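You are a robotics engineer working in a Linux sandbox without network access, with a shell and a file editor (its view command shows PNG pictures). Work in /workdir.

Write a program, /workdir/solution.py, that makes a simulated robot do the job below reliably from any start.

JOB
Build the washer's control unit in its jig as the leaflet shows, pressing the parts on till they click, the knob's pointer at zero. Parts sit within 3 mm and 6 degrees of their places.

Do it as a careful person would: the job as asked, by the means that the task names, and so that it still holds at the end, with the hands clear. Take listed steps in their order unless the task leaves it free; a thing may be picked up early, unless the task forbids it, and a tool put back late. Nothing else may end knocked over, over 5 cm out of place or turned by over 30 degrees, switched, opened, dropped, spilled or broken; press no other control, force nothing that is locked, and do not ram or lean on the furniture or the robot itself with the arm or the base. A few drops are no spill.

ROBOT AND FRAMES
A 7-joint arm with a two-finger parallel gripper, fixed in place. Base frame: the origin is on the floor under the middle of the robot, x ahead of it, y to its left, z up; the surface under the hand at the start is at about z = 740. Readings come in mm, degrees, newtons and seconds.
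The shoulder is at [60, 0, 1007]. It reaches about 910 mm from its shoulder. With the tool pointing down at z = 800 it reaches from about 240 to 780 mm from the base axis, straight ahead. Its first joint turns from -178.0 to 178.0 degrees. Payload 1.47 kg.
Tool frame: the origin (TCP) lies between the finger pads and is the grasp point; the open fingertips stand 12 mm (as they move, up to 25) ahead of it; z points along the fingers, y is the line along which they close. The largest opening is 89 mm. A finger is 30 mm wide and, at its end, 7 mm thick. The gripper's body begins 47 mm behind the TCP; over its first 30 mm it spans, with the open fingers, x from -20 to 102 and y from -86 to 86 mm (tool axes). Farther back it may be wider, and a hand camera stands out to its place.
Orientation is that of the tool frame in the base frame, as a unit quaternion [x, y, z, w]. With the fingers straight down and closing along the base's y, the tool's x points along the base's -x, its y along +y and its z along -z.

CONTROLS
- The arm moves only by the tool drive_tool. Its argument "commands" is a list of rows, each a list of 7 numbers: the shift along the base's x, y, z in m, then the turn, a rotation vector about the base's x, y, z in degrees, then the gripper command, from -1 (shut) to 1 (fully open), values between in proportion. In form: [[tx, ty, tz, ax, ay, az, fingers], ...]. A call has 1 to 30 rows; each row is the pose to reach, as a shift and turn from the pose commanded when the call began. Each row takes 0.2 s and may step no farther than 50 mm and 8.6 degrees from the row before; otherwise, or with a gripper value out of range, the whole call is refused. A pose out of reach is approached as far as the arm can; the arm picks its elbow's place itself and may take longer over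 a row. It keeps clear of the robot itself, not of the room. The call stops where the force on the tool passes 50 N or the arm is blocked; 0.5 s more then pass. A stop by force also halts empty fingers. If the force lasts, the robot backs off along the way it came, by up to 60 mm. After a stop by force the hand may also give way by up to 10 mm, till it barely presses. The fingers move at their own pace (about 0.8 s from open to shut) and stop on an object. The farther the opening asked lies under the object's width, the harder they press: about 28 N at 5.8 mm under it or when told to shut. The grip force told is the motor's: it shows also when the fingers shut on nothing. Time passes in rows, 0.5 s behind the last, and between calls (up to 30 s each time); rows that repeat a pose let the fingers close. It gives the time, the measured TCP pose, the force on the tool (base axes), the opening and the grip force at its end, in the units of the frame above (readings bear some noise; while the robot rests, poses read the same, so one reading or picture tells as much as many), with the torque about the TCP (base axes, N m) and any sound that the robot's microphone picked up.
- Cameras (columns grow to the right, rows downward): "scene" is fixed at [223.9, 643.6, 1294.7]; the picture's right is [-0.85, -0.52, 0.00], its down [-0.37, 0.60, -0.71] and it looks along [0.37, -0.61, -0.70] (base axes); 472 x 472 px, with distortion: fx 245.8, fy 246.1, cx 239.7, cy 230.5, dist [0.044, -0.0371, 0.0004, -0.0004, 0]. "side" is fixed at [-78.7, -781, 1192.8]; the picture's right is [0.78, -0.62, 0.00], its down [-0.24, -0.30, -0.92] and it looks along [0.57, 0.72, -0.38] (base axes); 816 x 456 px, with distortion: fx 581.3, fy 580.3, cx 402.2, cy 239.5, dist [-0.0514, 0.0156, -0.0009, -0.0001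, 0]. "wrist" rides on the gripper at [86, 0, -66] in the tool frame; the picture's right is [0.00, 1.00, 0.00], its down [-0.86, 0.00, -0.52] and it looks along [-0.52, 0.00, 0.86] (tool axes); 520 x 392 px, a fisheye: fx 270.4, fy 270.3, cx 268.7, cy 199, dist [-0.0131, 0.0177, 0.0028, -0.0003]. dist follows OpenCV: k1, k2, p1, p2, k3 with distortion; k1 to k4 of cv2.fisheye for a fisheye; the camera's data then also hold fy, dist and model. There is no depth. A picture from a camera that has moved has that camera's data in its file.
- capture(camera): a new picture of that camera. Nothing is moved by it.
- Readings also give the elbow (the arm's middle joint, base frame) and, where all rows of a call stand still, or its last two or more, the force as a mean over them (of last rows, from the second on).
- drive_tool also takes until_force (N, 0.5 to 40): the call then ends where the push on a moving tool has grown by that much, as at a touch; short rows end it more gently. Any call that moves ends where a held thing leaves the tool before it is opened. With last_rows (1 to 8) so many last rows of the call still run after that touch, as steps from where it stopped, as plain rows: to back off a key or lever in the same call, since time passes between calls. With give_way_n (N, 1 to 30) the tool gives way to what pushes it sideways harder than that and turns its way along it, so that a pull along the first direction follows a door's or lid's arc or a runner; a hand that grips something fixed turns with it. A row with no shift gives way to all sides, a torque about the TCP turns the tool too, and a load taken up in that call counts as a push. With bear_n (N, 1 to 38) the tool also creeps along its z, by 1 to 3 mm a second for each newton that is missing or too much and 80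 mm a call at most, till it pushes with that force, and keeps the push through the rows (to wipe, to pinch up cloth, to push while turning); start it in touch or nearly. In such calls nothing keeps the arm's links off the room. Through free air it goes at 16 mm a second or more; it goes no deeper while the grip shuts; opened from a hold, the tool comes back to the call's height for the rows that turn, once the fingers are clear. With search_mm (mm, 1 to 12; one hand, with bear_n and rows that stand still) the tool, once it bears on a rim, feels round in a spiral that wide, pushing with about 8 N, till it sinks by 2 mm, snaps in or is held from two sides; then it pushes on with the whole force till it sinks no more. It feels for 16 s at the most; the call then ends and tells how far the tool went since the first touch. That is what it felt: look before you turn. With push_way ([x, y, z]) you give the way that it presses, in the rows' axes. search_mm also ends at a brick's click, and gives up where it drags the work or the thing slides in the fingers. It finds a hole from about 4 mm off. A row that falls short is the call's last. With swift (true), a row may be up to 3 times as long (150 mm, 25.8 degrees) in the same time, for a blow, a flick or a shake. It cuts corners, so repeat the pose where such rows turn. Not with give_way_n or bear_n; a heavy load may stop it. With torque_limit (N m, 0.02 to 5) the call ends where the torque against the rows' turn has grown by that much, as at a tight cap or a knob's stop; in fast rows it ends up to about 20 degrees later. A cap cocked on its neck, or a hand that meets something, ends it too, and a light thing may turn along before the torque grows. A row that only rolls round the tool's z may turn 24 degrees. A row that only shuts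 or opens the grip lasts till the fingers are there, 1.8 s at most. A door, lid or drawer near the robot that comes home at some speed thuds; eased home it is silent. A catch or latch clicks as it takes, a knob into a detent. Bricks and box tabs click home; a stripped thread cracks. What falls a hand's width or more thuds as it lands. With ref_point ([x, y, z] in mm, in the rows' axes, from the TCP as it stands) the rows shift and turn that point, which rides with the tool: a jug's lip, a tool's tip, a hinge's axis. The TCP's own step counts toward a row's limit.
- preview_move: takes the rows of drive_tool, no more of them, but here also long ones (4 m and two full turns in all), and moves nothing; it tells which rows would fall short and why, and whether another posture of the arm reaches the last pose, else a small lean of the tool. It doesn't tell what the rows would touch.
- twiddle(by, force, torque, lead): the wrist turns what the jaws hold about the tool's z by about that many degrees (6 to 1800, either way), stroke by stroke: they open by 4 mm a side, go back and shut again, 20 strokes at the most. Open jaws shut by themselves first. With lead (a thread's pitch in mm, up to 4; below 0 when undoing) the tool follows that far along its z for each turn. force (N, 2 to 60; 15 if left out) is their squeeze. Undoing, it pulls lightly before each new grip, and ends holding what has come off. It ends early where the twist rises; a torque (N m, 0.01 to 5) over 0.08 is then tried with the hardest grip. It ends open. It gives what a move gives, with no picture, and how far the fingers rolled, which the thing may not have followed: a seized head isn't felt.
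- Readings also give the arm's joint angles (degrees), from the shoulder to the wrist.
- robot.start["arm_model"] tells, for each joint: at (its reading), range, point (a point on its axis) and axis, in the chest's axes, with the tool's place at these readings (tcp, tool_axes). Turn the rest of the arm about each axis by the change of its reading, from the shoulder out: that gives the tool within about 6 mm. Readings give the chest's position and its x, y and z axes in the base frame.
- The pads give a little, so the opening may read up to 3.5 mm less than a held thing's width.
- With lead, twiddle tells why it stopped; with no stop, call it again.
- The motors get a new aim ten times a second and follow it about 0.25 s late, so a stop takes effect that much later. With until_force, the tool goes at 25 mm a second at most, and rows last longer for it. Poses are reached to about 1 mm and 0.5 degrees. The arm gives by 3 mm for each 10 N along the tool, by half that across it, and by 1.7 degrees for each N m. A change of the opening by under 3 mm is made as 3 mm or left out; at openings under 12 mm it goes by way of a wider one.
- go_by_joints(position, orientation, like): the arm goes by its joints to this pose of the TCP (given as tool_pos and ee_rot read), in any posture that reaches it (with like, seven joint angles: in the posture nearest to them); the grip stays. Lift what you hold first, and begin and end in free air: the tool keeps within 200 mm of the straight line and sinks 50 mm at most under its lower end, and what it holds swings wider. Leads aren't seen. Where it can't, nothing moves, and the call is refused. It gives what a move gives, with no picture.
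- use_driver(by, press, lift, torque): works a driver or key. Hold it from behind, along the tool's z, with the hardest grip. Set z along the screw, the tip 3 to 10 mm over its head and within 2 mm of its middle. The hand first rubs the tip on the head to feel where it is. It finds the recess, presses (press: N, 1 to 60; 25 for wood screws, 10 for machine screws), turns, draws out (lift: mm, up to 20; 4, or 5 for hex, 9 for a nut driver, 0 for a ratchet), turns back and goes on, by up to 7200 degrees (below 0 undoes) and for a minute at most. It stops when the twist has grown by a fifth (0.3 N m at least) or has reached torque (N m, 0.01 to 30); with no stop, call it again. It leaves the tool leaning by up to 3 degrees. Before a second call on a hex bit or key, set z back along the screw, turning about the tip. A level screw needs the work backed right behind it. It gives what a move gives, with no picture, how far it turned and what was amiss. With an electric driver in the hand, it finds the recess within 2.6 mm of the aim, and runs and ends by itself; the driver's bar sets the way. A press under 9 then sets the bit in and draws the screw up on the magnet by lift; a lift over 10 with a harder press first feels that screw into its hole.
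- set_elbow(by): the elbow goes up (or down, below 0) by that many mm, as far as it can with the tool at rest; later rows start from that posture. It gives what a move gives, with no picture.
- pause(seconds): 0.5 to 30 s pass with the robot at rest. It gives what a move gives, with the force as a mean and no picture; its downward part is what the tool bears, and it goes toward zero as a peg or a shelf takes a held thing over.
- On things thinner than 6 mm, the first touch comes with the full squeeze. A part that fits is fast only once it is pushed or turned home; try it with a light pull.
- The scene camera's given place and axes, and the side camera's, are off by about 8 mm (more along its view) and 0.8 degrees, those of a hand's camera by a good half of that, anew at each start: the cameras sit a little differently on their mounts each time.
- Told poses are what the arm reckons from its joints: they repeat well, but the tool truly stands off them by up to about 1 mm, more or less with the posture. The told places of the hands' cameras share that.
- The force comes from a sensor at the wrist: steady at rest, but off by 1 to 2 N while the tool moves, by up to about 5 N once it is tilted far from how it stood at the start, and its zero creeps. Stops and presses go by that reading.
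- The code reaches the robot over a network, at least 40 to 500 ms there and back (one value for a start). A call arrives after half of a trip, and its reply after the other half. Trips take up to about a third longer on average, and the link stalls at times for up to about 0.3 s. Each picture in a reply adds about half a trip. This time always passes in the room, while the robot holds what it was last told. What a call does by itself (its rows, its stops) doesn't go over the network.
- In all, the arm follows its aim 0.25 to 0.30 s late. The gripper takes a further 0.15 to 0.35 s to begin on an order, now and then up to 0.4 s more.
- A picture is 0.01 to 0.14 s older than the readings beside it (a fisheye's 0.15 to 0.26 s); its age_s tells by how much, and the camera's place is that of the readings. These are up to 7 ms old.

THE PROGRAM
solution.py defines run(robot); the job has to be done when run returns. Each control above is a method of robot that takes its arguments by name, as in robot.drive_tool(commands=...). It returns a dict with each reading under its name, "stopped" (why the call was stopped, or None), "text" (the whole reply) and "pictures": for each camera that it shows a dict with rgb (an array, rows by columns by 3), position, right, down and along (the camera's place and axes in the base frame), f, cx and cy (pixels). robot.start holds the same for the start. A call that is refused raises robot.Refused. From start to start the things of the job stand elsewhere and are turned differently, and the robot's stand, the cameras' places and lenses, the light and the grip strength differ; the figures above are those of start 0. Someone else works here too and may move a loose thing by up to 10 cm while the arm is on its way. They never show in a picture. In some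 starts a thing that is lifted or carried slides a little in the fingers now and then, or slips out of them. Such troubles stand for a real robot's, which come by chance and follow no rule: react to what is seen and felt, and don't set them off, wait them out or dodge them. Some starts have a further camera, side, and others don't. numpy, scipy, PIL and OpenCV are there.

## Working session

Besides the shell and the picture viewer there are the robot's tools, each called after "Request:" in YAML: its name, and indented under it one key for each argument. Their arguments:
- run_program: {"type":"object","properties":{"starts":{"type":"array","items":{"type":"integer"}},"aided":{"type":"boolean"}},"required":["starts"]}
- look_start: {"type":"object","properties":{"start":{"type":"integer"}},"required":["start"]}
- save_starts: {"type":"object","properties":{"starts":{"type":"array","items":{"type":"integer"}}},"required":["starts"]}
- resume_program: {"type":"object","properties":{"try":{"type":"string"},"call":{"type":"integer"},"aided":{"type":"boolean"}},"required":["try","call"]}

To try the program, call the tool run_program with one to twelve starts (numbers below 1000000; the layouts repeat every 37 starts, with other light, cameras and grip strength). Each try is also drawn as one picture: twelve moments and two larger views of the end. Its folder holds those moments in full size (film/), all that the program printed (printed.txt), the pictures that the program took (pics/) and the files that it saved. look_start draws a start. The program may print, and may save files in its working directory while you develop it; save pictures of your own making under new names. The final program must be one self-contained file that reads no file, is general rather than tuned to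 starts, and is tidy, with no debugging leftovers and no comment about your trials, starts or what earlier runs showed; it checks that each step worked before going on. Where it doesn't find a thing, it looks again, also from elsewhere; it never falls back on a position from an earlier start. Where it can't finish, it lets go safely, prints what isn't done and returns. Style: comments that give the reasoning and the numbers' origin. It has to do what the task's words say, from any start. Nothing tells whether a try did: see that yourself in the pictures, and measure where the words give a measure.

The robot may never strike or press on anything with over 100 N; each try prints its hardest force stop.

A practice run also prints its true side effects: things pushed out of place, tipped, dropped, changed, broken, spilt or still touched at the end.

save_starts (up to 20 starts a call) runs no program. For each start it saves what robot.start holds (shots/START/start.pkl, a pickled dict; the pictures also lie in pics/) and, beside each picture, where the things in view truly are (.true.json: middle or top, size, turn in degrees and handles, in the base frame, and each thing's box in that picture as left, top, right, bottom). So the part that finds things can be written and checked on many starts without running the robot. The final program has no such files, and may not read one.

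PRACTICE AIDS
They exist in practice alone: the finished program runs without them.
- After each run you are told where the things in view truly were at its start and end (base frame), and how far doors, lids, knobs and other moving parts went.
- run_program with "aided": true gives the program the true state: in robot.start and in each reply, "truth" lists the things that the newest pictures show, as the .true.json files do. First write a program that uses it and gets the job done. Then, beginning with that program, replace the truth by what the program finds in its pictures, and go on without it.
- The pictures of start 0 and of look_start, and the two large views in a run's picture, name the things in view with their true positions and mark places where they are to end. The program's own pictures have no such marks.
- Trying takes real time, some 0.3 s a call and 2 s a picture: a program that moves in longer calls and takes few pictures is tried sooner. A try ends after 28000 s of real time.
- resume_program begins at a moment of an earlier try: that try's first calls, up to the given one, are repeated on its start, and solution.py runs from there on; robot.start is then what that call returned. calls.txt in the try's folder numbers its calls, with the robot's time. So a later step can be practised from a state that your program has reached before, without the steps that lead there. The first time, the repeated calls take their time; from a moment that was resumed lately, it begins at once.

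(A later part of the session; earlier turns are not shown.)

Request:
run_program:
  starts: [113,114,115,116,117,118,119,120,121,122,123,124]
  aided: true

```text
start 113: the program ran to its end; ended at 1330 s after 741 calls; force stops 0; side effects: none; picture: runs/028_start113/film.png
truly, at the start (base frame, mm): unit housing middle [81.0, 580.0, 748.0], turned -46.0 degrees; circuit board middle [170.0, 717.0, 750.0], turned -58.0 degrees; purple capacitor middle [244.0, 451.0, 749.0], turned 177.0 degrees; selector switch middle [588.0, 336.0, 751.0], turned -131.0 degrees; display module middle [577.0, 55.0, 748.0], turned -106.0 degrees; buzzer middle [308.0, 336.0, 748.0], turned -67.0 degrees; relay middle [490.0, 246.0, 748.0], turned 84.0 degrees; relay middle [305.0, 290.0, 748.0], turned -110.0 degrees; relay middle [347.0, 270.0, 748.0], turned 87.0 degrees; fascia middle [302.0, 758.0, 753.0], turned -34.0 degrees; display bezel middle [670.0, 327.0, 744.0], turned 98.0 degrees; dial ring middle [699.0, 244.0, 744.0], turned 109.0 degrees; programme knob middle [561.0, 219.0, 752.0], turned 27.0 degrees; red button cap middle [462.0, 567.0, 746.0], turned -176.0 degrees; grey button cap middle [575.0, 380.0, 746.0], turned -139.0 degrees; grey button cap middle [390.0, 347.0, 746.0], turned 74.0 degrees
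truly, at the end (base frame, mm): unit housing middle [358.0, 498.0, 759.0], turned -45.0 degrees; circuit board middle [365.0, 491.0, 767.0], turned -45.0 degrees; purple capacitor middle [288.0, 569.0, 768.0], turned 131.0 degrees; selector switch middle [313.0, 544.0, 777.0], turned -136.0 degrees; display module middle [365.0, 491.0, 768.0], turned -45.0 degrees; buzzer middle [392.0, 464.0, 767.0], turned 68.0 degrees; relay middle [426.0, 430.0, 768.0], turned -45.0 degrees; relay middle [409.0, 447.0, 768.0], turned -46.0 degrees; relay middle [443.0, 413.0, 768.0], turned -45.0 degrees; fascia middle [365.0, 491.0, 776.0], turned -45.0 degrees; display bezel middle [365.0, 491.0, 787.0], turned 135.0 degrees; dial ring middle [313.0, 544.0, 787.0], turned 31.0 degrees; programme knob middle [313.0, 544.0, 795.0], turned -45.0 degrees; red button cap middle [284.0, 572.0, 788.0], turned 78.0 degrees; grey button cap middle [459.0, 457.0, 754.0], turned -13.0 degrees; grey button cap middle [397.0, 459.0, 788.0], turned 149.0 degrees
Stopped: no grey cap was found. Not fitted: grey cap, green cap

start 114: the program ran to its end; ended at 1306 s after 711 calls; force stops 0; side effects: none; picture: runs/028_start114/film.png
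truly, at the start (base frame, mm): unit housing middle [428.0, 497.0, 748.0], turned -78.0 degrees; circuit board middle [533.0, 459.0, 750.0], turned -91.0 degrees; purple capacitor middle [705.0, 137.0, 749.0], turned -167.0 degrees; selector switch middle [397.0, 127.0, 751.0], turned -164.0 degrees; display module middle [695.0, 73.0, 748.0], turned 133.0 degrees; buzzer middle [506.0, -182.0, 748.0], turned 77.0 degrees; relay middle [449.0, 190.0, 748.0], turned -92.0 degrees; relay middle [530.0, -99.0, 748.0], turned 34.0 degrees; relay middle [613.0, -78.0, 748.0], turned -44.0 degrees; fascia middle [662.0, 430.0, 753.0], turned -112.0 degrees; display bezel middle [448.0, -130.0, 744.0], turned 180.0 degrees; dial ring middle [575.0, -372.0, 744.0], turned 77.0 degrees; programme knob middle [425.0, 66.0, 752.0], turned 113.0 degrees; red button cap middle [650.0, 255.0, 746.0], turned 92.0 degrees; grey button cap middle [370.0, -37.0, 746.0], turned 104.0 degrees; grey button cap middle [742.0, -166.0, 746.0], turned -50.0 degrees
truly, at the end (base frame, mm): unit housing middle [556.0, 149.0, 759.0], turned -90.0 degrees; circuit board middle [556.0, 139.0, 767.0], turned -90.0 degrees; purple capacitor middle [556.0, 248.0, 768.0], turned 179.0 degrees; selector switch middle [556.0, 213.0, 777.0], turned 0.0 degrees; display module middle [556.0, 139.0, 768.0], turned 90.0 degrees; buzzer middle [555.0, 101.0, 767.0], turned -87.0 degrees; relay middle [555.0, 77.0, 768.0], turned 90.0 degrees; relay middle [555.0, 53.0, 768.0], turned -90.0 degrees; relay middle [555.0, 29.0, 768.0], turned 90.0 degrees; fascia middle [556.0, 140.0, 776.0], turned -90.0 degrees; display bezel middle [556.0, 140.0, 787.0], turned -90.0 degrees; dial ring middle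 [556.0, 214.0, 787.0], turned 106.0 degrees; programme knob middle [556.0, 213.0, 795.0], turned -90.0 degrees; red button cap middle [556.0, 254.0, 788.0], turned 3.0 degrees; grey button cap middle [555.0, 72.0, 788.0], turned -76.0 degrees; grey button cap middle [555.0, 50.0, 788.0], turned 130.0 degrees

start 115: the program ran to its end; ended at 918 s after 594 calls; force stops 0; side effects: none; picture: runs/028_start115/film.png
truly, at the start (base frame, mm): unit housing middle [81.0, 597.0, 748.0], turned -29.0 degrees; circuit board middle [195.0, 641.0, 750.0], turned -48.0 degrees; purple capacitor middle [559.0, 179.0, 749.0], turned 157.0 degrees; selector switch middle [585.0, 129.0, 751.0], turned 39.0 degrees; display module middle [649.0, 46.0, 748.0], turned -57.0 degrees; buzzer middle [333.0, 309.0, 748.0], turned 38.0 degrees; relay middle [688.0, 405.0, 748.0], turned 19.0 degrees; relay middle [589.0, 505.0, 748.0], turned 118.0 degrees; relay middle [697.0, 295.0, 748.0], turned 12.0 degrees; fascia middle [296.0, 742.0, 753.0], turned 161.0 degrees; display bezel middle [502.0, 160.0, 744.0], turned 55.0 degrees; dial ring middle [476.0, 548.0, 744.0], turned 28.0 degrees; programme knob middle [734.0, 252.0, 752.0], turned -88.0 degrees; red button cap middle [583.0, 266.0, 746.0], turned -47.0 degrees; grey button cap middle [435.0, 590.0, 746.0], turned 100.0 degrees; grey button cap middle [417.0, 272.0, 746.0], turned 170.0 degrees
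truly, at the end (base frame, mm): unit housing middle [429.0, 428.0, 759.0], turned -45.0 degrees; circuit board middle [436.0, 421.0, 767.0], turned -45.0 degrees; purple capacitor middle [359.0, 498.0, 768.0], turned 98.0 degrees; selector switch middle [384.0, 473.0, 777.0], turned -135.0 degrees; display module middle [436.0, 421.0, 768.0], turned -45.0 degrees; buzzer middle [463.0, 394.0, 767.0], turned 158.0 degrees; relay middle [480.0, 377.0, 768.0], turned 136.0 degrees; relay middle [497.0, 360.0, 768.0], turned -46.0 degrees; relay middle [513.0, 343.0, 768.0], turned 135.0 degrees; fascia middle [436.0, 421.0, 776.0], turned -45.0 degrees; display bezel middle [436.0, 421.0, 787.0], turned 135.0 degrees; dial ring middle [383.0, 473.0, 787.0], turned -77.0 degrees; programme knob middle [384.0, 473.0, 795.0], turned -45.0 degrees; red button cap middle [355.0, 501.0, 788.0], turned -92.0 degrees; grey button cap middle [468.0, 388.0, 788.0], turned 175.0 degrees; grey button cap middle [484.0, 373.0, 788.0], turned 35.0 degrees

start 116: the program ran to its end; ended at 1207 s after 773 calls; force stops 0; side effects: none; picture: runs/028_start116/film.png
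truly, at the start (base frame, mm): unit housing middle [114.0, 434.0, 748.0], turned 126.0 degrees; circuit board middle [147.0, 568.0, 750.0], turned -43.0 degrees; purple capacitor middle [493.0, 174.0, 749.0], turned -64.0 degrees; selector switch middle [534.0, 235.0, 751.0], turned 30.0 degrees; display module middle [711.0, 157.0, 748.0], turned -57.0 degrees; buzzer middle [516.0, 65.0, 748.0], turned 36.0 degrees; relay middle [257.0, 280.0, 748.0], turned -154.0 degrees; relay middle [667.0, 409.0, 748.0], turned -105.0 degrees; relay middle [496.0, 448.0, 748.0], turned 68.0 degrees; fascia middle [264.0, 688.0, 753.0], turned 144.0 degrees; display bezel middle [387.0, 216.0, 744.0], turned -26.0 degrees; dial ring middle [554.0, -31.0, 744.0], turned 109.0 degrees; programme knob middle [693.0, 222.0, 752.0], turned -173.0 degrees; red button cap middle [697.0, 327.0, 746.0], turned -61.0 degrees; grey button cap middle [807.0, 222.0, 746.0], turned -158.0 degrees; grey button cap middle [576.0, 334.0, 746.0], turned -165.0 degrees
truly, at the end (base frame, mm): unit housing middle [393.0, 392.0, 759.0], turned -45.0 degrees; circuit board middle [400.0, 386.0, 767.0], turned -45.0 degrees; purple capacitor middle [323.0, 463.0, 768.0], turned -142.0 degrees; selector switch middle [348.0, 438.0, 777.0], turned 135.0 degrees; display module middle [400.0, 386.0, 768.0], turned -45.0 degrees; buzzer middle [427.0, 359.0, 767.0], turned 171.0 degrees; relay middle [461.0, 325.0, 768.0], turned -45.0 degrees; relay middle [478.0, 308.0, 768.0], turned -45.0 degrees; relay middle [444.0, 342.0, 768.0], turned 135.0 degrees; fascia middle [400.0, 385.0, 776.0], turned -45.0 degrees; display bezel middle [400.0, 385.0, 787.0], turned -45.0 degrees; dial ring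 middle [348.0, 438.0, 787.0], turned 139.0 degrees; programme knob middle [348.0, 438.0, 795.0], turned -45.0 degrees; red button cap middle [320.0, 466.0, 788.0], turned 100.0 degrees; grey button cap middle [910.0, 202.0, 747.0], turned -57.0 degrees; grey button cap middle [199.0, 116.0, 52.0], turned 137.0 degrees
Stopped: the grey cap could not be picked up. Not fitted: grey cap, grey cap, green cap

start 117: the program ran to its end; ended at 989 s after 597 calls; force stops 0; side effects: none; picture: runs/028_start117/film.png
truly, at the start (base frame, mm): unit housing middle [84.0, 478.0, 748.0], turned -41.0 degrees; circuit board middle [117.0, 636.0, 750.0], turned 143.0 degrees; purple capacitor middle [427.0, 454.0, 749.0], turned -83.0 degrees; selector switch middle [313.0, 248.0, 751.0], turned 49.0 degrees; display module middle [590.0, 41.0, 748.0], turned 50.0 degrees; buzzer middle [347.0, 200.0, 748.0], turned -168.0 degrees; relay middle [404.0, 174.0, 748.0], turned 152.0 degrees; relay middle [709.0, 375.0, 748.0], turned -87.0 degrees; relay middle [633.0, 160.0, 748.0], turned -93.0 degrees; fascia middle [439.0, 571.0, 753.0], turned 143.0 degrees; display bezel middle [579.0, 185.0, 744.0], turned -132.0 degrees; dial ring middle [742.0, 303.0, 744.0], turned -2.0 degrees; programme knob middle [468.0, 182.0, 752.0], turned -150.0 degrees; red button cap middle [624.0, 461.0, 746.0], turned 173.0 degrees; grey button cap middle [657.0, 316.0, 746.0], turned -147.0 degrees; grey button cap middle [527.0, 93.0, 746.0], turned 21.0 degrees
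truly, at the end (base frame, mm): unit housing middle [393.0, 392.0, 759.0], turned -45.0 degrees; circuit board middle [400.0, 386.0, 767.0], turned -45.0 degrees; purple capacitor middle [323.0, 463.0, 768.0], turned -58.0 degrees; selector switch middle [348.0, 438.0, 777.0], turned 135.0 degrees; display module middle [400.0, 386.0, 768.0], turned 135.0 degrees; buzzer middle [427.0, 359.0, 767.0], turned -48.0 degrees; relay middle [461.0, 325.0, 768.0], turned -45.0 degrees; relay middle [478.0, 308.0, 768.0], turned 135.0 degrees; relay middle [444.0, 342.0, 768.0], turned 135.0 degrees; fascia middle [400.0, 385.0, 776.0], turned -45.0 degrees; display bezel middle [400.0, 385.0, 787.0], turned -45.0 degrees; dial ring middle [348.0, 438.0, 787.0], turned 98.0 degrees; programme knob middle [348.0, 438.0, 795.0], turned -44.0 degrees; red button cap middle [320.0, 466.0, 788.0], turned -164.0 degrees; grey button cap middle [449.0, 337.0, 788.0], turned -12.0 degrees; grey button cap middle [464.0, 322.0, 788.0], turned 156.0 degrees

start 118: the program ran to its end; ended at 1209 s after 629 calls; force stops 0; side effects: none; picture: runs/028_start118/film.png
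truly, at the start (base frame, mm): unit housing middle [118.0, 399.0, 748.0], turned -51.0 degrees; circuit board middle [131.0, 562.0, 750.0], turned -45.0 degrees; purple capacitor middle [444.0, 60.0, 749.0], turned -125.0 degrees; selector switch middle [311.0, 234.0, 751.0], turned -37.0 degrees; display module middle [506.0, 123.0, 748.0], turned -24.0 degrees; buzzer middle [689.0, 89.0, 748.0], turned 34.0 degrees; relay middle [798.0, 245.0, 748.0], turned -127.0 degrees; relay middle [256.0, 178.0, 748.0], turned 105.0 degrees; relay middle [493.0, -25.0, 748.0], turned 94.0 degrees; fascia middle [296.0, 718.0, 753.0], turned -109.0 degrees; display bezel middle [382.0, 156.0, 744.0], turned -25.0 degrees; dial ring middle [498.0, 422.0, 744.0], turned 62.0 degrees; programme knob middle [648.0, 158.0, 752.0], turned 49.0 degrees; red button cap middle [641.0, 222.0, 746.0], turned 61.0 degrees; grey button cap middle [526.0, 40.0, 746.0], turned 48.0 degrees; grey button cap middle [669.0, 284.0, 746.0], turned -69.0 degrees
truly, at the end (base frame, mm): unit housing middle [357.0, 356.0, 759.0], turned -45.0 degrees; circuit board middle [364.0, 349.0, 767.0], turned -45.0 degrees; purple capacitor middle [287.0, 426.0, 768.0], turned -170.0 degrees; selector switch middle [312.0, 402.0, 777.0], turned -45.0 degrees; display module middle [364.0, 349.0, 768.0], turned -45.0 degrees; buzzer middle [391.0, 323.0, 767.0], turned 169.0 degrees; relay middle [425.0, 289.0, 768.0], turned 135.0 degrees; relay middle [408.0, 306.0, 768.0], turned -45.0 degrees; relay middle [442.0, 272.0, 768.0], turned -45.0 degrees; fascia middle [364.0, 349.0, 776.0], turned -45.0 degrees; display bezel middle [364.0, 349.0, 787.0], turned -45.0 degrees; dial ring middle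 [311.0, 402.0, 787.0], turned 38.0 degrees; programme knob middle [312.0, 402.0, 795.0], turned -45.0 degrees; red button cap middle [283.0, 430.0, 788.0], turned -15.0 degrees; grey button cap middle [412.0, 301.0, 788.0], turned -177.0 degrees; grey button cap middle [396.0, 317.0, 788.0], turned 35.0 degrees

start 119: the program ran to its end; ended at 886 s after 575 calls; force stops 0; side effects: none; picture: runs/028_start119/film.png
truly, at the start (base frame, mm): unit housing middle [365.0, 544.0, 748.0], turned -92.0 degrees; circuit board middle [394.0, 277.0, 750.0], turned 6.0 degrees; purple capacitor middle [586.0, -347.0, 749.0], turned -17.0 degrees; selector switch middle [340.0, 185.0, 751.0], turned 148.0 degrees; display module middle [338.0, -69.0, 748.0], turned 94.0 degrees; buzzer middle [546.0, -195.0, 748.0], turned 40.0 degrees; relay middle [323.0, 128.0, 748.0], turned -107.0 degrees; relay middle [393.0, -399.0, 748.0], turned -84.0 degrees; relay middle [612.0, 30.0, 748.0], turned 76.0 degrees; fascia middle [607.0, 468.0, 753.0], turned 32.0 degrees; display bezel middle [599.0, -92.0, 744.0], turned -50.0 degrees; dial ring middle [296.0, 73.0, 744.0], turned 5.0 degrees; programme knob middle [735.0, -257.0, 752.0], turned 38.0 degrees; red button cap middle [380.0, -308.0, 746.0], turned 169.0 degrees; grey button cap middle [339.0, -440.0, 746.0], turned 109.0 degrees; grey button cap middle [536.0, 78.0, 746.0], turned -162.0 degrees
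truly, at the end (base frame, mm): unit housing middle [455.0, 99.0, 759.0], turned -90.0 degrees; circuit board middle [456.0, 90.0, 767.0], turned -90.0 degrees; purple capacitor middle [456.0, 199.0, 768.0], turned -105.0 degrees; selector switch middle [456.0, 164.0, 777.0], turned -1.0 degrees; display module middle [456.0, 90.0, 768.0], turned 89.0 degrees; buzzer middle [456.0, 52.0, 767.0], turned -57.0 degrees; relay middle [456.0, 4.0, 768.0], turned 90.0 degrees; relay middle [456.0, -20.0, 768.0], turned 90.0 degrees; relay middle [456.0, 28.0, 768.0], turned -90.0 degrees; fascia middle [455.0, 90.0, 776.0], turned -90.0 degrees; display bezel middle [455.0, 90.0, 787.0], turned 90.0 degrees; dial ring middle [455.0, 164.0, 787.0], turned -166.0 degrees; programme knob middle [456.0, 164.0, 795.0], turned -90.0 degrees; red button cap middle [455.0, 204.0, 788.0], turned 77.0 degrees; grey button cap middle [455.0, 0.0, 788.0], turned -11.0 degrees; grey button cap middle [455.0, 44.0, 788.0], turned -72.0 degrees

start 120: the program ran to its end; ended at 1069 s after 585 calls; force stops 0; side effects: none; picture: runs/028_start120/film.png
truly, at the start (base frame, mm): unit housing middle [323.0, 525.0, 748.0], turned -105.0 degrees; circuit board middle [447.0, 475.0, 750.0], turned -91.0 degrees; purple capacitor middle [457.0, -84.0, 749.0], turned 144.0 degrees; selector switch middle [591.0, 99.0, 751.0], turned -84.0 degrees; display module middle [333.0, -160.0, 748.0], turned -72.0 degrees; buzzer middle [529.0, -291.0, 748.0], turned 58.0 degrees; relay middle [580.0, 158.0, 748.0], turned -112.0 degrees; relay middle [595.0, -25.0, 748.0], turned -133.0 degrees; relay middle [438.0, -248.0, 748.0], turned -162.0 degrees; fascia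 middle [682.0, 479.0, 753.0], turned 63.0 degrees; display bezel middle [692.0, -174.0, 744.0], turned 51.0 degrees; dial ring middle [307.0, -65.0, 744.0], turned 34.0 degrees; programme knob middle [619.0, -85.0, 752.0], turned -44.0 degrees; red button cap middle [374.0, -343.0, 746.0], turned -101.0 degrees; grey button cap middle [465.0, -170.0, 746.0], turned 85.0 degrees; grey button cap middle [288.0, 31.0, 746.0], turned 86.0 degrees
truly, at the end (base frame, mm): unit housing middle [454.0, 149.0, 759.0], turned -90.0 degrees; circuit board middle [455.0, 140.0, 767.0], turned -90.0 degrees; purple capacitor middle [455.0, 249.0, 768.0], turned 69.0 degrees; selector switch middle [455.0, 214.0, 777.0], turned 180.0 degrees; display module middle [455.0, 140.0, 768.0], turned 90.0 degrees; buzzer middle [454.0, 102.0, 767.0], turned -77.0 degrees; relay middle [454.0, 54.0, 768.0], turned 90.0 degrees; relay middle [454.0, 78.0, 768.0], turned 90.0 degrees; relay middle [454.0, 30.0, 768.0], turned 90.0 degrees; fascia middle [454.0, 139.0, 776.0], turned -90.0 degrees; display bezel middle [454.0, 139.0, 787.0], turned -90.0 degrees; dial ring middle [454.0, 213.0, 787.0], turned -43.0 degrees; programme knob middle [455.0, 214.0, 795.0], turned -90.0 degrees; red button cap middle [454.0, 253.0, 788.0], turned 169.0 degrees; grey button cap middle [454.0, 49.0, 788.0], turned -65.0 degrees; grey button cap middle [454.0, 93.0, 788.0], turned 161.0 degrees

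start 121: the program ran to its end; ended at 873 s after 543 calls; force stops 0; side effects: none; picture: runs/028_start121/film.png
truly, at the start (base frame, mm): unit housing middle [296.0, 332.0, 748.0], turned -85.0 degrees; circuit board middle [434.0, 314.0, 750.0], turned -84.0 degrees; purple capacitor middle [299.0, 35.0, 749.0], turned 15.0 degrees; selector switch middle [589.0, -138.0, 751.0], turned 150.0 degrees; display module middle [408.0, -434.0, 748.0], turned 150.0 degrees; buzzer middle [407.0, -186.0, 748.0], turned 55.0 degrees; relay middle [355.0, -209.0, 748.0], turned -35.0 degrees; relay middle [412.0, -357.0, 748.0], turned -90.0 degrees; relay middle [349.0, -62.0, 748.0], turned -16.0 degrees; fascia middle [543.0, 300.0, 753.0], turned -85.0 degrees; display bezel middle [526.0, -415.0, 744.0], turned 148.0 degrees; dial ring middle [289.0, -317.0, 744.0], turned 43.0 degrees; programme knob middle [583.0, -317.0, 752.0], turned -43.0 degrees; red button cap middle [332.0, -131.0, 746.0], turned 95.0 degrees; grey button cap middle [463.0, -253.0, 746.0], turned -29.0 degrees; grey button cap middle [541.0, -164.0, 746.0], turned -130.0 degrees
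truly, at the end (base frame, mm): unit housing middle [456.0, 0.0, 759.0], turned -90.0 degrees; circuit board middle [456.0, -10.0, 767.0], turned -90.0 degrees; purple capacitor middle [456.0, 99.0, 768.0], turned -90.0 degrees; selector switch middle [456.0, 64.0, 777.0], turned -90.0 degrees; display module middle [456.0, -10.0, 768.0], turned -90.0 degrees; buzzer middle [456.0, -48.0, 767.0], turned -125.0 degrees; relay middle [456.0, -96.0, 768.0], turned 90.0 degrees; relay middle [455.0, -120.0, 768.0], turned 90.0 degrees; relay middle [456.0, -72.0, 768.0], turned 90.0 degrees; fascia middle [456.0, -10.0, 776.0], turned -90.0 degrees; display bezel middle [456.0, -10.0, 787.0], turned -90.0 degrees; dial ring middle [456.0, 64.0, 787.0], turned -3.0 degrees; programme knob middle [456.0, 64.0, 795.0], turned -90.0 degrees; red button cap middle [456.0, 104.0, 788.0], turned -85.0 degrees; grey button cap middle [455.0, -100.0, 788.0], turned 151.0 degrees; grey button cap middle [456.0, -78.0, 788.0], turned 5.0 degrees

start 122: the program ran to its end; ended at 976 s after 629 calls; force stops 0; side effects: none; picture: runs/028_start122/film.png
truly, at the start (base frame, mm): unit housing middle [147.0, 505.0, 748.0], turned -28.0 degrees; circuit board middle [116.0, 722.0, 750.0], turned -52.0 degrees; purple capacitor middle [666.0, 531.0, 749.0], turned -91.0 degrees; selector switch middle [722.0, 82.0, 751.0], turned 8.0 degrees; display module middle [580.0, 202.0, 748.0], turned 157.0 degrees; buzzer middle [521.0, 115.0, 748.0], turned -148.0 degrees; relay middle [547.0, 324.0, 748.0], turned 104.0 degrees; relay middle [482.0, 503.0, 748.0], turned -44.0 degrees; relay middle [312.0, 397.0, 748.0], turned 53.0 degrees; fascia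 middle [236.0, 788.0, 753.0], turned 116.0 degrees; display bezel middle [453.0, 294.0, 744.0], turned 155.0 degrees; dial ring middle [786.0, 332.0, 744.0], turned 29.0 degrees; programme knob middle [572.0, 513.0, 752.0], turned -90.0 degrees; red button cap middle [598.0, 314.0, 746.0], turned 38.0 degrees; grey button cap middle [385.0, 370.0, 746.0], turned -178.0 degrees; grey button cap middle [608.0, 456.0, 746.0], turned 88.0 degrees
truly, at the end (base frame, mm): unit housing middle [357.0, 498.0, 759.0], turned -45.0 degrees; circuit board middle [364.0, 490.0, 767.0], turned -45.0 degrees; purple capacitor middle [287.0, 567.0, 768.0], turned 112.0 degrees; selector switch middle [312.0, 542.0, 777.0], turned 45.0 degrees; display module middle [364.0, 490.0, 768.0], turned -45.0 degrees; buzzer middle [391.0, 463.0, 767.0], turned -13.0 degrees; relay middle [442.0, 412.0, 768.0], turned -45.0 degrees; relay middle [425.0, 429.0, 768.0], turned 135.0 degrees; relay middle [408.0, 446.0, 768.0], turned 136.0 degrees; fascia middle [364.0, 491.0, 776.0], turned -45.0 degrees; display bezel middle [364.0, 491.0, 787.0], turned -45.0 degrees; dial ring middle [312.0, 543.0, 787.0], turned -140.0 degrees; programme knob middle [312.0, 542.0, 795.0], turned -44.0 degrees; red button cap middle [284.0, 571.0, 788.0], turned -6.0 degrees; grey button cap middle [412.0, 443.0, 788.0], turned -95.0 degrees; grey button cap middle [428.0, 427.0, 788.0], turned 66.0 degrees

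start 123: the program ran to its end; ended at 1036 s after 551 calls; force stops 0; side effects: none; picture: runs/028_start123/film.png
truly, at the start (base frame, mm): unit housing middle [58.0, 476.0, 748.0], turned 123.0 degrees; circuit board middle [132.0, 559.0, 750.0], turned -42.0 degrees; purple capacitor middle [276.0, 229.0, 749.0], turned 4.0 degrees; selector switch middle [254.0, 308.0, 751.0], turned -139.0 degrees; display module middle [680.0, 147.0, 748.0], turned 139.0 degrees; buzzer middle [580.0, 142.0, 748.0], turned 155.0 degrees; relay middle [362.0, 76.0, 748.0], turned -166.0 degrees; relay middle [760.0, 49.0, 748.0], turned -62.0 degrees; relay middle [463.0, 39.0, 748.0], turned -40.0 degrees; fascia middle [228.0, 613.0, 753.0], turned -51.0 degrees; display bezel middle [541.0, -61.0, 744.0], turned -140.0 degrees; dial ring middle [392.0, 172.0, 744.0], turned 49.0 degrees; programme knob middle [449.0, 93.0, 752.0], turned -145.0 degrees; red button cap middle [319.0, 271.0, 746.0], turned 67.0 degrees; grey button cap middle [600.0, 114.0, 746.0], turned -150.0 degrees; grey button cap middle [617.0, 69.0, 746.0], turned 29.0 degrees
truly, at the end (base frame, mm): unit housing middle [393.0, 321.0, 759.0], turned -45.0 degrees; circuit board middle [400.0, 315.0, 767.0], turned -45.0 degrees; purple capacitor middle [323.0, 392.0, 768.0], turned -57.0 degrees; selector switch middle [348.0, 367.0, 777.0], turned 135.0 degrees; display module middle [400.0, 315.0, 768.0], turned 135.0 degrees; buzzer middle [427.0, 288.0, 767.0], turned -26.0 degrees; relay middle [444.0, 271.0, 768.0], turned -45.0 degrees; relay middle [478.0, 237.0, 768.0], turned 135.0 degrees; relay middle [461.0, 254.0, 768.0], turned 135.0 degrees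; fascia middle [400.0, 315.0, 776.0], turned -45.0 degrees; display bezel middle [400.0, 315.0, 787.0], turned -45.0 degrees; dial ring middle [348.0, 367.0, 787.0], turned 169.0 degrees; programme knob middle [348.0, 367.0, 795.0], turned -44.0 degrees; red button cap middle [320.0, 395.0, 788.0], turned 142.0 degrees; grey button cap middle [433.0, 282.0, 788.0], turned -30.0 degrees; grey button cap middle [464.0, 251.0, 788.0], turned 164.0 degrees

start 124: the program ran to its end; ended at 1309 s after 792 calls; force stops 0; side effects: none; picture: runs/028_start124/film.png
truly, at the start (base frame, mm): unit housing middle [58.0, 547.0, 748.0], turned -50.0 degrees; circuit board middle [164.0, 620.0, 750.0], turned 152.0 degrees; purple capacitor middle [351.0, 188.0, 749.0], turned -100.0 degrees; selector switch middle [651.0, 156.0, 751.0], turned -93.0 degrees; display module middle [712.0, 51.0, 748.0], turned 54.0 degrees; buzzer middle [423.0, 100.0, 748.0], turned -39.0 degrees; relay middle [497.0, 159.0, 748.0], turned 24.0 degrees; relay middle [356.0, 324.0, 748.0], turned -137.0 degrees; relay middle [589.0, 372.0, 748.0], turned 140.0 degrees; fascia middle [195.0, 785.0, 753.0], turned 140.0 degrees; display bezel middle [834.0, 117.0, 744.0], turned 53.0 degrees; dial ring middle [819.0, 357.0, 744.0], turned -27.0 degrees; programme knob middle [544.0, 258.0, 752.0], turned -167.0 degrees; red button cap middle [460.0, 501.0, 746.0], turned -6.0 degrees; grey button cap middle [752.0, 150.0, 746.0], turned 73.0 degrees; grey button cap middle [643.0, 27.0, 746.0], turned 92.0 degrees
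truly, at the end (base frame, mm): unit housing middle [392.0, 393.0, 759.0], turned -45.0 degrees; circuit board middle [399.0, 386.0, 767.0], turned -45.0 degrees; purple capacitor middle [322.0, 463.0, 768.0], turned 118.0 degrees; selector switch middle [347.0, 438.0, 777.0], turned -135.0 degrees; display module middle [399.0, 386.0, 768.0], turned 135.0 degrees; buzzer middle [426.0, 359.0, 767.0], turned 97.0 degrees; relay middle [443.0, 342.0, 768.0], turned 136.0 degrees; relay middle [477.0, 308.0, 768.0], turned -45.0 degrees; relay middle [460.0, 325.0, 768.0], turned 136.0 degrees; fascia middle [399.0, 386.0, 776.0], turned -45.0 degrees; display bezel middle [399.0, 386.0, 787.0], turned 135.0 degrees; dial ring middle [347.0, 438.0, 787.0], turned -59.0 degrees; programme knob middle [347.0, 438.0, 795.0], turned -44.0 degrees; red button cap middle [318.0, 466.0, 788.0], turned -51.0 degrees; grey button cap middle [447.0, 338.0, 788.0], turned 72.0 degrees; grey button cap middle [463.0, 322.0, 788.0], turned -133.0 degrees
```

```bash
cd /workdir; timeout 60 python3 dev/ev.py '028_*' | cut -c1-170; awk '/===== grey cap/{f=1} f' runs/028_start113/log.txt | grep -vE "base|inspected|light|unloaded|truth in" | cut -c1-200 | head -50
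```

```text
## 028_start113 1329.2 c738 v147 END 1233.40 63.50
   capacitor |  244.1 c138 v31 touch [ 0.02 -0.32 3.7 ] [ 0.04 0.11 -0. ] (0.30 -0.20 0.70) False 16.10
   selector  |  278.8 c156 v34 !! REFUSED it found no way there; nothing moved [503.33 292.87 890. ] [ 32.94 14.5 0. 112.53 2.01 50.41 147.69] [ 29.7 19.5 1. 118.1 1
   selector  |  345.1 c178 v35 truth in tool selector switch [-0.1 0.13 2.3 ] 0.03 1
   selector  |  349.3 c180 v36 touch [ 0.38 -0.47 3.8 ] [-0.36 0.03 -0.07] (0.00 0.40 1.30) False 22.10
   selector  |  368.2 c182 v36 search [1.58 1.58 3.7 ] [ 1.05 -1.06 0.19] (0.70 15.20 3.50) False 22.10
   relay 86 |  545.3 c283 !! stopped in row 3: it sank and bears again, or is held from two sides; the commanded pose is now the measured one [] 18.9
   relay 86 |  545.3 c283 v52 search [-0.06 -2.17 0.2 ] [-0.06 0.15 0.1 ] (0.20 -0.20 1.20) True 18.90
   relay 110 |  591.6 c308 !! stopped in row 3: it sank and bears again, or is held from two sides; the commanded pose is now the measured one [] 19.1
## 028_start114 1305.4 c709 v136 END 1263.34 72.43
   selector  |  242.1 c142 v32 NOTE bad grip
   selector  |  263.3 c155 v34 !! REFUSED it found no way there; nothing moved [431.49 272.57 889.91] [ 55.22 40.84 0. 83.97 -35.4 107.28 147.4 ] [ 37.5 -23.9 2.3 16
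   display m |  372.8 c201 !! stopped in row 5: the held thing left the tool; the commanded pose is now the measured one [] 0.0
   display m |  372.8 c201 v39 DROPPED [556.07 141.12 794.01] [-1.03 1.02 54.1 ]
   display m |  383.5 c209 v41 looked round ()
   display m |  415.2 c224 v43 DROPPED [671.52 152.71 856.21] [-11.94 116.53 116.3 ]
   display m |  422.0 c227 !! None ['heard: thud'] 88.4
   display m |  425.6 c231 v45 looked round (<display module [441.1 130.1] -13 LYING b=0.84>)
## 028_start115  917.6 c592 v100 END 1000.39 57.62
   selector  |  222.4 c156 v33 !! REFUSED it found no way there; nothing moved [559.75 103.22 889.94] [ -10.84 31.93 0. 100.21 53.31 87.7 -137.66] [ 12.4 -0.2 -1.6 1
   fascia 0 |  540.6 c350 v62 !! REFUSED it found no way there; nothing moved [201.45 584.39 890. ] [ 81.86 30.89 0. 88.11 -17.63 64.33 -163.99] [72.2 51.9 0.5 57.4
   grey cap  |  794.1 c509 v86 touch [0.53 0.13 4.3 ] [ 0.04 0.11 -0.28] (0.20 0.10 0.00) False 13.90
   grey cap  |  831.0 c533 v90 touch [-0.33 0.65 4.4 ] [-0.12 0.3 0.35] (-0.80 -0.40 0.00) False 13.60
## 028_start116 1206.9 c771 v167 END 1259.29 167.05
   housing 0 |  109.4 c71 !! stopped in row 5: the held thing left the tool; the commanded pose is now the measured one [] 11.2
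   housing 0 |  109.4 c71 v19 DROPPED [109.09 441.65 870.85] [-245.48 -165.45 131.05]
   housing 0 |  158.5 c101 v27 truth in tool unit housing [0.83 0.44 5.9 ] -0.08 0
   housing 0 |  158.5 c101 v28 SLID [-0.1 0. 4.89] -0.27
   selector  |  277.2 c182 v41 !! REFUSED it found no way there; nothing moved [527.26 205.34 889.74] [ 1.21 31.95 0. 100.26 53.35 87.63 -137.69] [ 14.5 6.9 0.7 126.
   display m |  366.4 c227 v46 truth in tool display module [ 1.79 -0.11 0.1 ] 0.03 1
   relay 86 |  473.8 c299 !! the held thing left the tool; the commanded pose is now the measured one ['heard: thud'] 0.0
   relay 86 |  473.8 c299 v58 DROPPED [290.14 277.83 867.5 ] [ -1.63 -152.82 127.7 ]
## 028_start117  988.8 c597 v104 END 1013.32 57.92
   housing 0 |  113.4 c69 v18 truth in tool unit housing [0.79 1.7 2.69] 0.47 0
   housing 0 |  120.5 c73 v19 truth in tool unit housing [-0.06 1.79 2.51] 0.13 0
   circuit b |  149.6 c93 v23 truth in tool circuit board [-1.85 -1.25 2.53] 0.20 0
   circuit b |  157.1 c97 v24 truth in tool circuit board [0.51 1.82 1.83] 0.28 1
   capacitor |  224.8 c137 v30 truth in tool purple capacitor [1.37 1.51 2.35] 0.28 0
   selector  |  314.5 c188 v36 truth in tool selector switch [-0.19 1.19 3.01] 0.18 0
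   selector  |  318.1 c190 v37 touch [-0.09 -0.13 4.1 ] [-0.04 -0.11 0.13] (-0.50 0.20 0.00) False 22.10
   display m |  351.7 c212 v40 truth in tool display module [-0.76 -1.48 2.81] 0.18 0
## 028_start118 1208.0 c629 v121 END 1140.65 60.15
   selector  |  272.6 c143 !! the held thing left the tool; the commanded pose is now the measured one [] 0.0
   selector  |  272.6 c143 v32 DROPPED [500.85 205.76 879.1 ] [198.78 -4.85 138.8 ]
   selector  |  283.5 c150 v34 looked round (<selector switch [558.5 443.2] -110 LYING b=0.57>)
   display m |  429.7 c222 v49 truth in tool display module [-0.19 -0.66 6.6 ] 0.18 1
   display m |  429.7 c222 v50 SLID? [ 5.01 -0. -0. ] 0.48
   fascia 0 |  749.1 c386 v78 refitted <fascia [295.4 718.6] -109 b=0.47> 0.47
   red cap - | 1005.8 c522 v103 touch [-0.16 -0.37 4.1 ] [ 0.11 -0.04 0.29] (-0.10 0.10 1.00) False 13.60
## 028_start119  886.0 c575 v105 END 929.47 53.63
   housing 0 |  107.4 c73 v19 truth in tool unit housing [0.67 0.1 5.11] 0.16 0
   housing 0 |  107.4 c73 v20 SLID [ 0.14 -0. 4.55] -0.29
   circuit b |  139.8 c97 v25 SLID [ 0.73 0. -1.51] 0.68
   circuit b |  142.8 c99 v25 touch [-1.12 -0.47 10.19] [ 0.16 -0.13 0.12] (-0.70 0.30 -0.90) False 22.00
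   circuit b |  148.6 c101 !! stopped in row 3: it sank and bears again, or is held from two sides; the commanded pose is now the measured one [] 22.0
   circuit b |  148.6 c101 v25 search [1.4 1.52 1.72] [-0.08 1.09 -0.37] (-0.40 -0.30 1.00) False 22.00
   display m |  277.1 c186 v38 touch [ 0.38 -0.53 4.1 ] [-0.32 0.16 0.11] (-0.60 0.00 -0.30) False 22.00
   buzzer 38 |  306.4 c205 !! the held thing left the tool; the commanded pose is now the measured one ['heard: thud'] 0.0
## 028_start120 1068.4 c584 v108 END 1091.58 57.16
   selector  |  303.9 c176 v43 !! REFUSED it found no way there; nothing moved [595.36 73.31 889.88] [ -13.71 36.66 0. 92.73 53.97 88.64 -134.95] [ -1.4 20.9 0.8 105
   fascia 0 |  623.7 c338 v69 refitted <fascia [681.9 478.7] 63 b=0.48> 0.48
   red cap - |  879.4 c477 v90 touch [-0.93 -0.61 4.9 ] [ 0. 0. -0.01] (0.50 -1.00 1.10) False 13.70
   grey cap  |  920.7 c501 v94 touch [-0.79 -0.05 4.2 ] [ 0. -0.16 0.11] (-0.10 0.20 -0.10) False 14.00
   grey cap  |  964.4 c525 v98 touch [-0.28 0.31 4.9 ] [-0.16 0.32 -0.26] (-0.40 0.10 1.10) False 14.00
   green cap | 1051.5 c573 v106 touch [0.61 0.53 4.8 ] [ 0.08 -0.08 -0.11] (-0.40 -0.90 1.10) False 14.00
## 028_start121  872.6 c542 v96 END 955.54 49.12
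   selector  |  246.4 c156 v33 !! REFUSED it found no way there; nothing moved [ 595.7 -196.37 890.6 ] [ -40.77 41.77 0. 84.34 54.51 89.96 -131.85] [-24.4 17.1 0.3 1
   selector  |  312.4 c180 !! stopped in row 3: it sank and bears again, or is held from two sides; the commanded pose is now the measured one [] 22.1
   selector  |  312.4 c180 v35 search [-3.08 2.3 1.2 ] [-0.56 1.06 -0.19] (0.10 -0.80 1.10) False 22.10
   red cap - |  700.9 c432 v77 touch [-0.82 -0.47 5.2 ] [-0.16 0. -0.08] (-0.60 -0.90 0.40) False 13.90
## 028_start122  976.2 c629 v105 END 981.06 66.95
   fascia 0 |  519.8 c343 v62 refitted <fascia [236.4 787.3] 116 b=0.48> 0.48
   grey cap  |  861.6 c557 v94 touch [0.17 0.68 4.8 ] [ 0.04 0.11 -0.3 ] (0.00 -0.60 0.60) False 13.90
   green cap |  960.7 c618 v103 touch [-0.16 0.46 4.9 ] [ 0.11 -0.04 -0.31] (-0.60 -1.10 1.00) False 13.90
## 028_start123 1035.5 c550 v96 END 1040.54 51.18
   capacitor |  223.0 c124 v29 touch [ 0.19 -0.05 3.7 ] [0.04 0.11 0.05] (-0.40 0.50 0.90) False 15.60
   selector  |  279.7 c155 v33 !! REFUSED it found no way there; nothing moved [214.71 486.26 889.85] [ 94.84 31.97 0. 100.18 -53.31 87.7 137.67] [ 67.7 0.1 5.7 138.
   relay 86 |  527.6 c277 v51 touch [ 0.8 -0.45 3.8 ] [-0.19 -0.17 -0.21] (-0.40 0.40 0.30) False 18.90
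   relay 110 |  577.0 c302 v55 touch [0.92 0.01 3.8 ] [-0.11 0.04 -0.26] (0.30 0.30 0.40) False 18.90
   red cap - |  805.2 c427 v76 touch [ 0.21 -0.28 4.2 ] [-0.19 -0.17 -0.03] (0.00 0.50 0.00) False 14.00
## 028_start124 1309.1 c790 v156 END 1199.70 87.50
   capacitor |  194.1 c119 !! the held thing left the tool; the commanded pose is now the measured one ['heard: thud'] 0.0
   capacitor |  194.1 c119 v28 DROPPED [312.48 306.57 868.65] [ -6.35 -117.62 128.15]
   capacitor |  202.4 c126 v30 looked round ()
   selector  |  328.0 c209 v52 !! REFUSED it found no way there; nothing moved [588.99 110.27 890.47] [ -9.72 36.61 0. 92.71 53.96 88.7 -134.89] [ 4.3 28.9 1. 94.1 3
   relay 62 |  493.9 c303 v65 truth in tool relay [ 0.28 -0.36 2.8 ] 0.03 0
   relay 62 |  493.9 c303 v66 SLID? [3.02 0. 0. ] 0.67
   relay 62 |  501.2 c305 !! the held thing left the tool; the commanded pose is now the measured one ['heard: thud'] 0.0
   relay 62 |  501.2 c305 v66 DROPPED [559.74 203.13 864.2 ] [241.69 -16.09 123.7 ]
 878.6 c457 v81 ===== grey cap 46
 883.8 c460 v82 seen grey cap <grey cap [390.2 347.4] 0 b=0.59> (<seat yaw -120 lean 0/0> None)
 891.0 c463 v82 gripped 13.60 14.10 27.70 [ 0.39 -0.09 -0.41]
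 898.7 c468 v83 held [ 0.79  0.34 -0.  ] [0. 0. 0.] 0.58
 902.9 c470 v83 touch [0.   0.71 4.9 ] [-0.11  0.04  0.11] (-0.50 0.00 1.70) False 13.60
 920.4 c481 v85 ===== grey cap 68
 925.3 c484 v86 seen grey cap <grey cap [320.1 370.7] 0 b=0.55> (<seat yaw 90 lean 0/0> None)
 931.9 c487 v86 gripped 13.60 14.10 28.40 [-0.15  0.39 -0.31]
 942.8 c492 v87 held [ 0.39  0.39 -0.  ] [0. 0. 0.] 0.59
 946.9 c494 v87 touch [0.34 0.29 4.1 ] [ 0.11 -0.04 -0.08] (0.10 0.20 0.60) False 13.60
 963.8 c505 v89 ===== grey cap 90
 968.9 c508 v90 seen grey cap <grey cap [575.  379.3] 0 b=0.57> (<seat yaw -180 lean 0/0> None)
 975.7 c511 v90 gripped 14.00 14.10 27.80 [-0.48 -0.08 -0.11]
 984.2 c515 !! stopped in row 6: the held thing left the tool; the commanded pose is now the measured one [] 0.0
 984.2 c515 v90 DROPPED [429.8  426.83 813.9 ] [91.86  0.57 73.9 ]
 995.4 c523 v92 looked round ()
1006.0 c529 v94 footprint ([92.24 43.42 12.  ] 86)
1006.0 c529 v94 stray <grey cap [460.4 456.8] 0 b=1.00> (<fish yaw -135 lean 0/0>) [  0.   0.   1. 740.]
1017.7 c534 v94 gripped 0.00 24.04 22.90 [ 0.11 -0.35  0.22]
1017.7 c534 v94 NOTE bad grip
1030.2 c543 v96 looked round ()
1040.8 c549 v98 footprint ([91.74 43.07 12.  ] 78)
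1040.8 c549 v98 stray <grey cap [459.8 456.9] 0 b=1.00> (<fish yaw -135 lean 0/0>) [  0.   0.   1. 740.]
1052.6 c554 v98 gripped 0.00 22.64 20.50 [0.17 0.03 0.06]
1052.6 c554 v98 NOTE bad grip
1064.5 c563 v100 looked round ()
1075.2 c569 v102 footprint ([92.08 43.45 12.  ] 78)
1075.2 c569 v102 stray <grey cap [460.3 457. ] 0 b=1.00> (<fish yaw -135 lean 0/0>) [  0.   0.   1. 740.]
1087.0 c574 v102 gripped 0.00 24.04 20.40 [ 0.36 -0.38  0.12]
1087.0 c574 v102 NOTE bad grip
1099.2 c583 v104 looked round ()
1109.9 c589 v106 footprint ([92.38 43.23 12.  ] 74)
1109.9 c589 v106 stray <grey cap [460.4 456.6] 0 b=1.00> (<fish yaw -135 lean 0/0>) [  0.   0.   1. 740.]
1119.8 c594 v106 gripped 0.00 14.16 22.80 [-0.28 -0.24 -0.11]
1119.8 c594 v106 NOTE bad grip
1132.5 c603 v108 looked round ()
1143.2 c609 v110 footprint ([92.26 43.46 12.  ] 74)
1143.2 c609 v110 stray <grey cap [460.5 456.8] 0 b=1.00> (<fish yaw -135 lean 0/0>) [  0.   0.   1. 740.]
1154.0 c614 v110 gripped 0.00 18.00 22.60 [0.25 0.07 0.1 ]
1154.0 c614 v110 NOTE bad grip
1165.9 c623 v112 looked round ()
1176.6 c629 v114 footprint ([92.31 43.47 12.  ] 79)
1176.6 c629 v114 stray <grey cap [460.5 456.8] 0 b=1.00> (<fish yaw -135 lean 0/0>) [  0.   0.   1. 740.]
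1186.4 c634 v114 gripped 0.00 12.75 21.40 [-0.2  -0.26  0.55]
1186.4 c634 v114 NOTE bad grip
1234.7 c671 v125 stock 1 (<green cap [547.1 521.6] 0 b=0.73>)
1234.7 c671 v125 !! REFUSED it found no way there; nothing moved [ 194.31 -303.16  980.74] [-65.97 -39.83   0.   153.04  -0.31  52.78   1.19] [-36.6  -7.8  -3.  148.3 -12.   -3.6  10.7]
1288.1 c705 v136 stock 1 (<green cap [547.6 521.6] 0 b=0.69>)
1329.2 c738 v147 stock 1 (<green cap [547.3 522. ] 0 b=0.65>)
1329.2 c738 v147 NOTE Traceback (most recent call last):
```

```bash
cd /workdir && awk '/===== grey cap/{f=1} f' runs/028_start116/log.txt | grep -vE "base|inspected|light|unloaded|truth in" | cut -c1-200 | head -60
```

```text
 876.1 c554 v105 ===== grey cap 46
 880.6 c557 v106 seen grey cap <grey cap [575.5 332.6] 0 b=0.55> (<seat yaw -135 lean 0/0> None)
 886.2 c560 v106 gripped 13.70 14.10 28.00 [-0.1   0.2   0.38]
 890.3 c562 v106 DROPPED [503.63 423.07 868.3 ] [ 46.16 100.92 128.5 ]
 896.3 c565 !! None ['heard: thud, thud'] 88.8
 898.8 c569 v108 looked round (<grey cap [807.8 219.9] 0 b=0.58> <grey cap [759.7  82.5] 0 b=0.49>)
 908.0 c575 v110 footprint None
 908.0 c575 v110 stray None () None
 908.0 c575 v110 examined 0 <grey cap [807.8 219.9] 0 b=0.58>
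 915.2 c578 v111 seen grey cap <grey cap [805.6 220.1] 0 b=0.54> (<shift yaw -150 lean 20/0> ([[573.6 167.  739.8]] [[573.6 167.  739.8]]))
 922.8 c581 v111 gripped 13.90 14.10 27.70 [-0.31  0.37  0.1 ]
 926.3 c583 !! the held thing left the tool; the commanded pose is now the measured one ['heard: thud'] 0.0
 926.3 c583 v111 DROPPED [759.09 217.49 858.1 ] [372.11 136.78 118.3 ]
 935.0 c591 v113 looked round (<grey cap [759.7  82.5] 0 b=0.49> <grey cap [909.5 203.2] 0 b=0.30>)
 944.4 c597 v115 footprint None
 944.4 c597 v115 stray None () None
 956.9 c604 v118 examined 2 <grey cap [759.3  83. ] 0 b=0.50>
 963.2 c607 v119 seen grey cap <grey cap [758.8  84.2] 0 b=0.50> (<shift yaw -165 lean 10/0> ([[597.   56.5 739.8]] [[597.   56.5 739.8]]))
 969.5 c610 v119 gripped 13.70 14.10 27.70 [-0.02 -0.15 -0.3 ]
 979.0 c614 v119 laid [ 0.21 -0.26  0.1 ] (-0.40 0.40 0.00) 13.70
 993.9 c627 v123 examined 3 <grey cap [596.9  55. ] 0 b=0.50>
 999.6 c630 v124 seen grey cap <grey cap [596.3  55.6] 0 b=0.54> (<seat yaw -165 lean 0/0> None)
1005.3 c633 v124 gripped 13.70 14.10 27.30 [-0.    0.03  0.28]
1012.1 c638 v125 held [0.31 0.52 0.  ] [ 0. -0. -0.] 0.61
1015.5 c640 v125 touch [-0.26 -0.14  1.3 ] [ 0.12 -0.3  -0.25] (-0.30 0.40 -0.20) False 13.70
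1031.2 c651 v127 ===== grey cap 68
1031.2 c651 v127 examined 0 <grey cap [914.9 205.1] -134 LYING b=0.30>
1031.2 c651 v127 NOTE no plan <grey cap [914.9 205.1] -134 LYING b=0.30>
1037.7 c657 v129 looked round (<grey cap [911.9 202.1] 0 b=0.41>)
1037.7 c657 v129 examined 0 <grey cap [911.9 202.1] 0 b=0.41>
1037.7 c657 v129 NOTE no plan <grey cap [911.9 202.1] 0 b=0.41>
1046.7 c663 v131 looked round (<grey cap [911.9 201.9] 0 b=0.42>)
1046.7 c663 v131 examined 0 <grey cap [911.9 201.9] 0 b=0.42>
1046.7 c663 v131 NOTE no plan <grey cap [911.9 201.9] 0 b=0.42>
1055.8 c669 v133 looked round (<grey cap [912.2 202.2] 0 b=0.41>)
1055.8 c669 v133 examined 0 <grey cap [912.2 202.2] 0 b=0.41>
1055.8 c669 v133 NOTE no plan <grey cap [912.2 202.2] 0 b=0.41>
1064.8 c675 v135 looked round (<grey cap [912.3 202.2] 0 b=0.38>)
1064.8 c675 v135 examined 0 <grey cap [912.3 202.2] 0 b=0.38>
1064.8 c675 v135 NOTE no plan <grey cap [912.3 202.2] 0 b=0.38>
1073.7 c681 v137 looked round (<grey cap [912.1 202.2] 0 b=0.41>)
1073.7 c681 v137 examined 0 <grey cap [912.1 202.2] 0 b=0.41>
1073.7 c681 v137 NOTE no plan <grey cap [912.1 202.2] 0 b=0.41>
1082.6 c687 v139 looked round (<grey cap [912.  202.3] 0 b=0.40>)
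1082.6 c687 v139 examined 0 <grey cap [912.  202.3] 0 b=0.40>
1082.6 c687 v139 NOTE no plan <grey cap [912.  202.3] 0 b=0.40>
1091.7 c693 v141 looked round (<grey cap [911.9 202.5] 0 b=0.40>)
1091.7 c693 v141 examined 0 <grey cap [911.9 202.5] 0 b=0.40>
1091.7 c693 v141 NOTE no plan <grey cap [911.9 202.5] 0 b=0.40>
1100.5 c699 v143 looked round (<grey cap [912.2 201.9] 0 b=0.36>)
1100.5 c699 v143 examined 0 <grey cap [912.2 201.9] 0 b=0.36>
1100.5 c699 v143 NOTE no plan <grey cap [912.2 201.9] 0 b=0.36>
1109.6 c705 v145 looked round (<grey cap [912.  202.6] 0 b=0.43>)
1109.6 c705 v145 examined 0 <grey cap [912.  202.6] 0 b=0.43>
1109.6 c705 v145 NOTE no plan <grey cap [912.  202.6] 0 b=0.43>
1118.5 c711 v147 looked round (<grey cap [912.  202.2] 0 b=0.37>)
1118.5 c711 v147 examined 0 <grey cap [912.  202.2] 0 b=0.37>
1118.5 c711 v147 NOTE no plan <grey cap [912.  202.2] 0 b=0.37>
1127.1 c717 v149 looked round (<grey cap [911.6 202.1] 0 b=0.40>)
1127.1 c717 v149 examined 0 <grey cap [911.6 202.1] 0 b=0.40>
```

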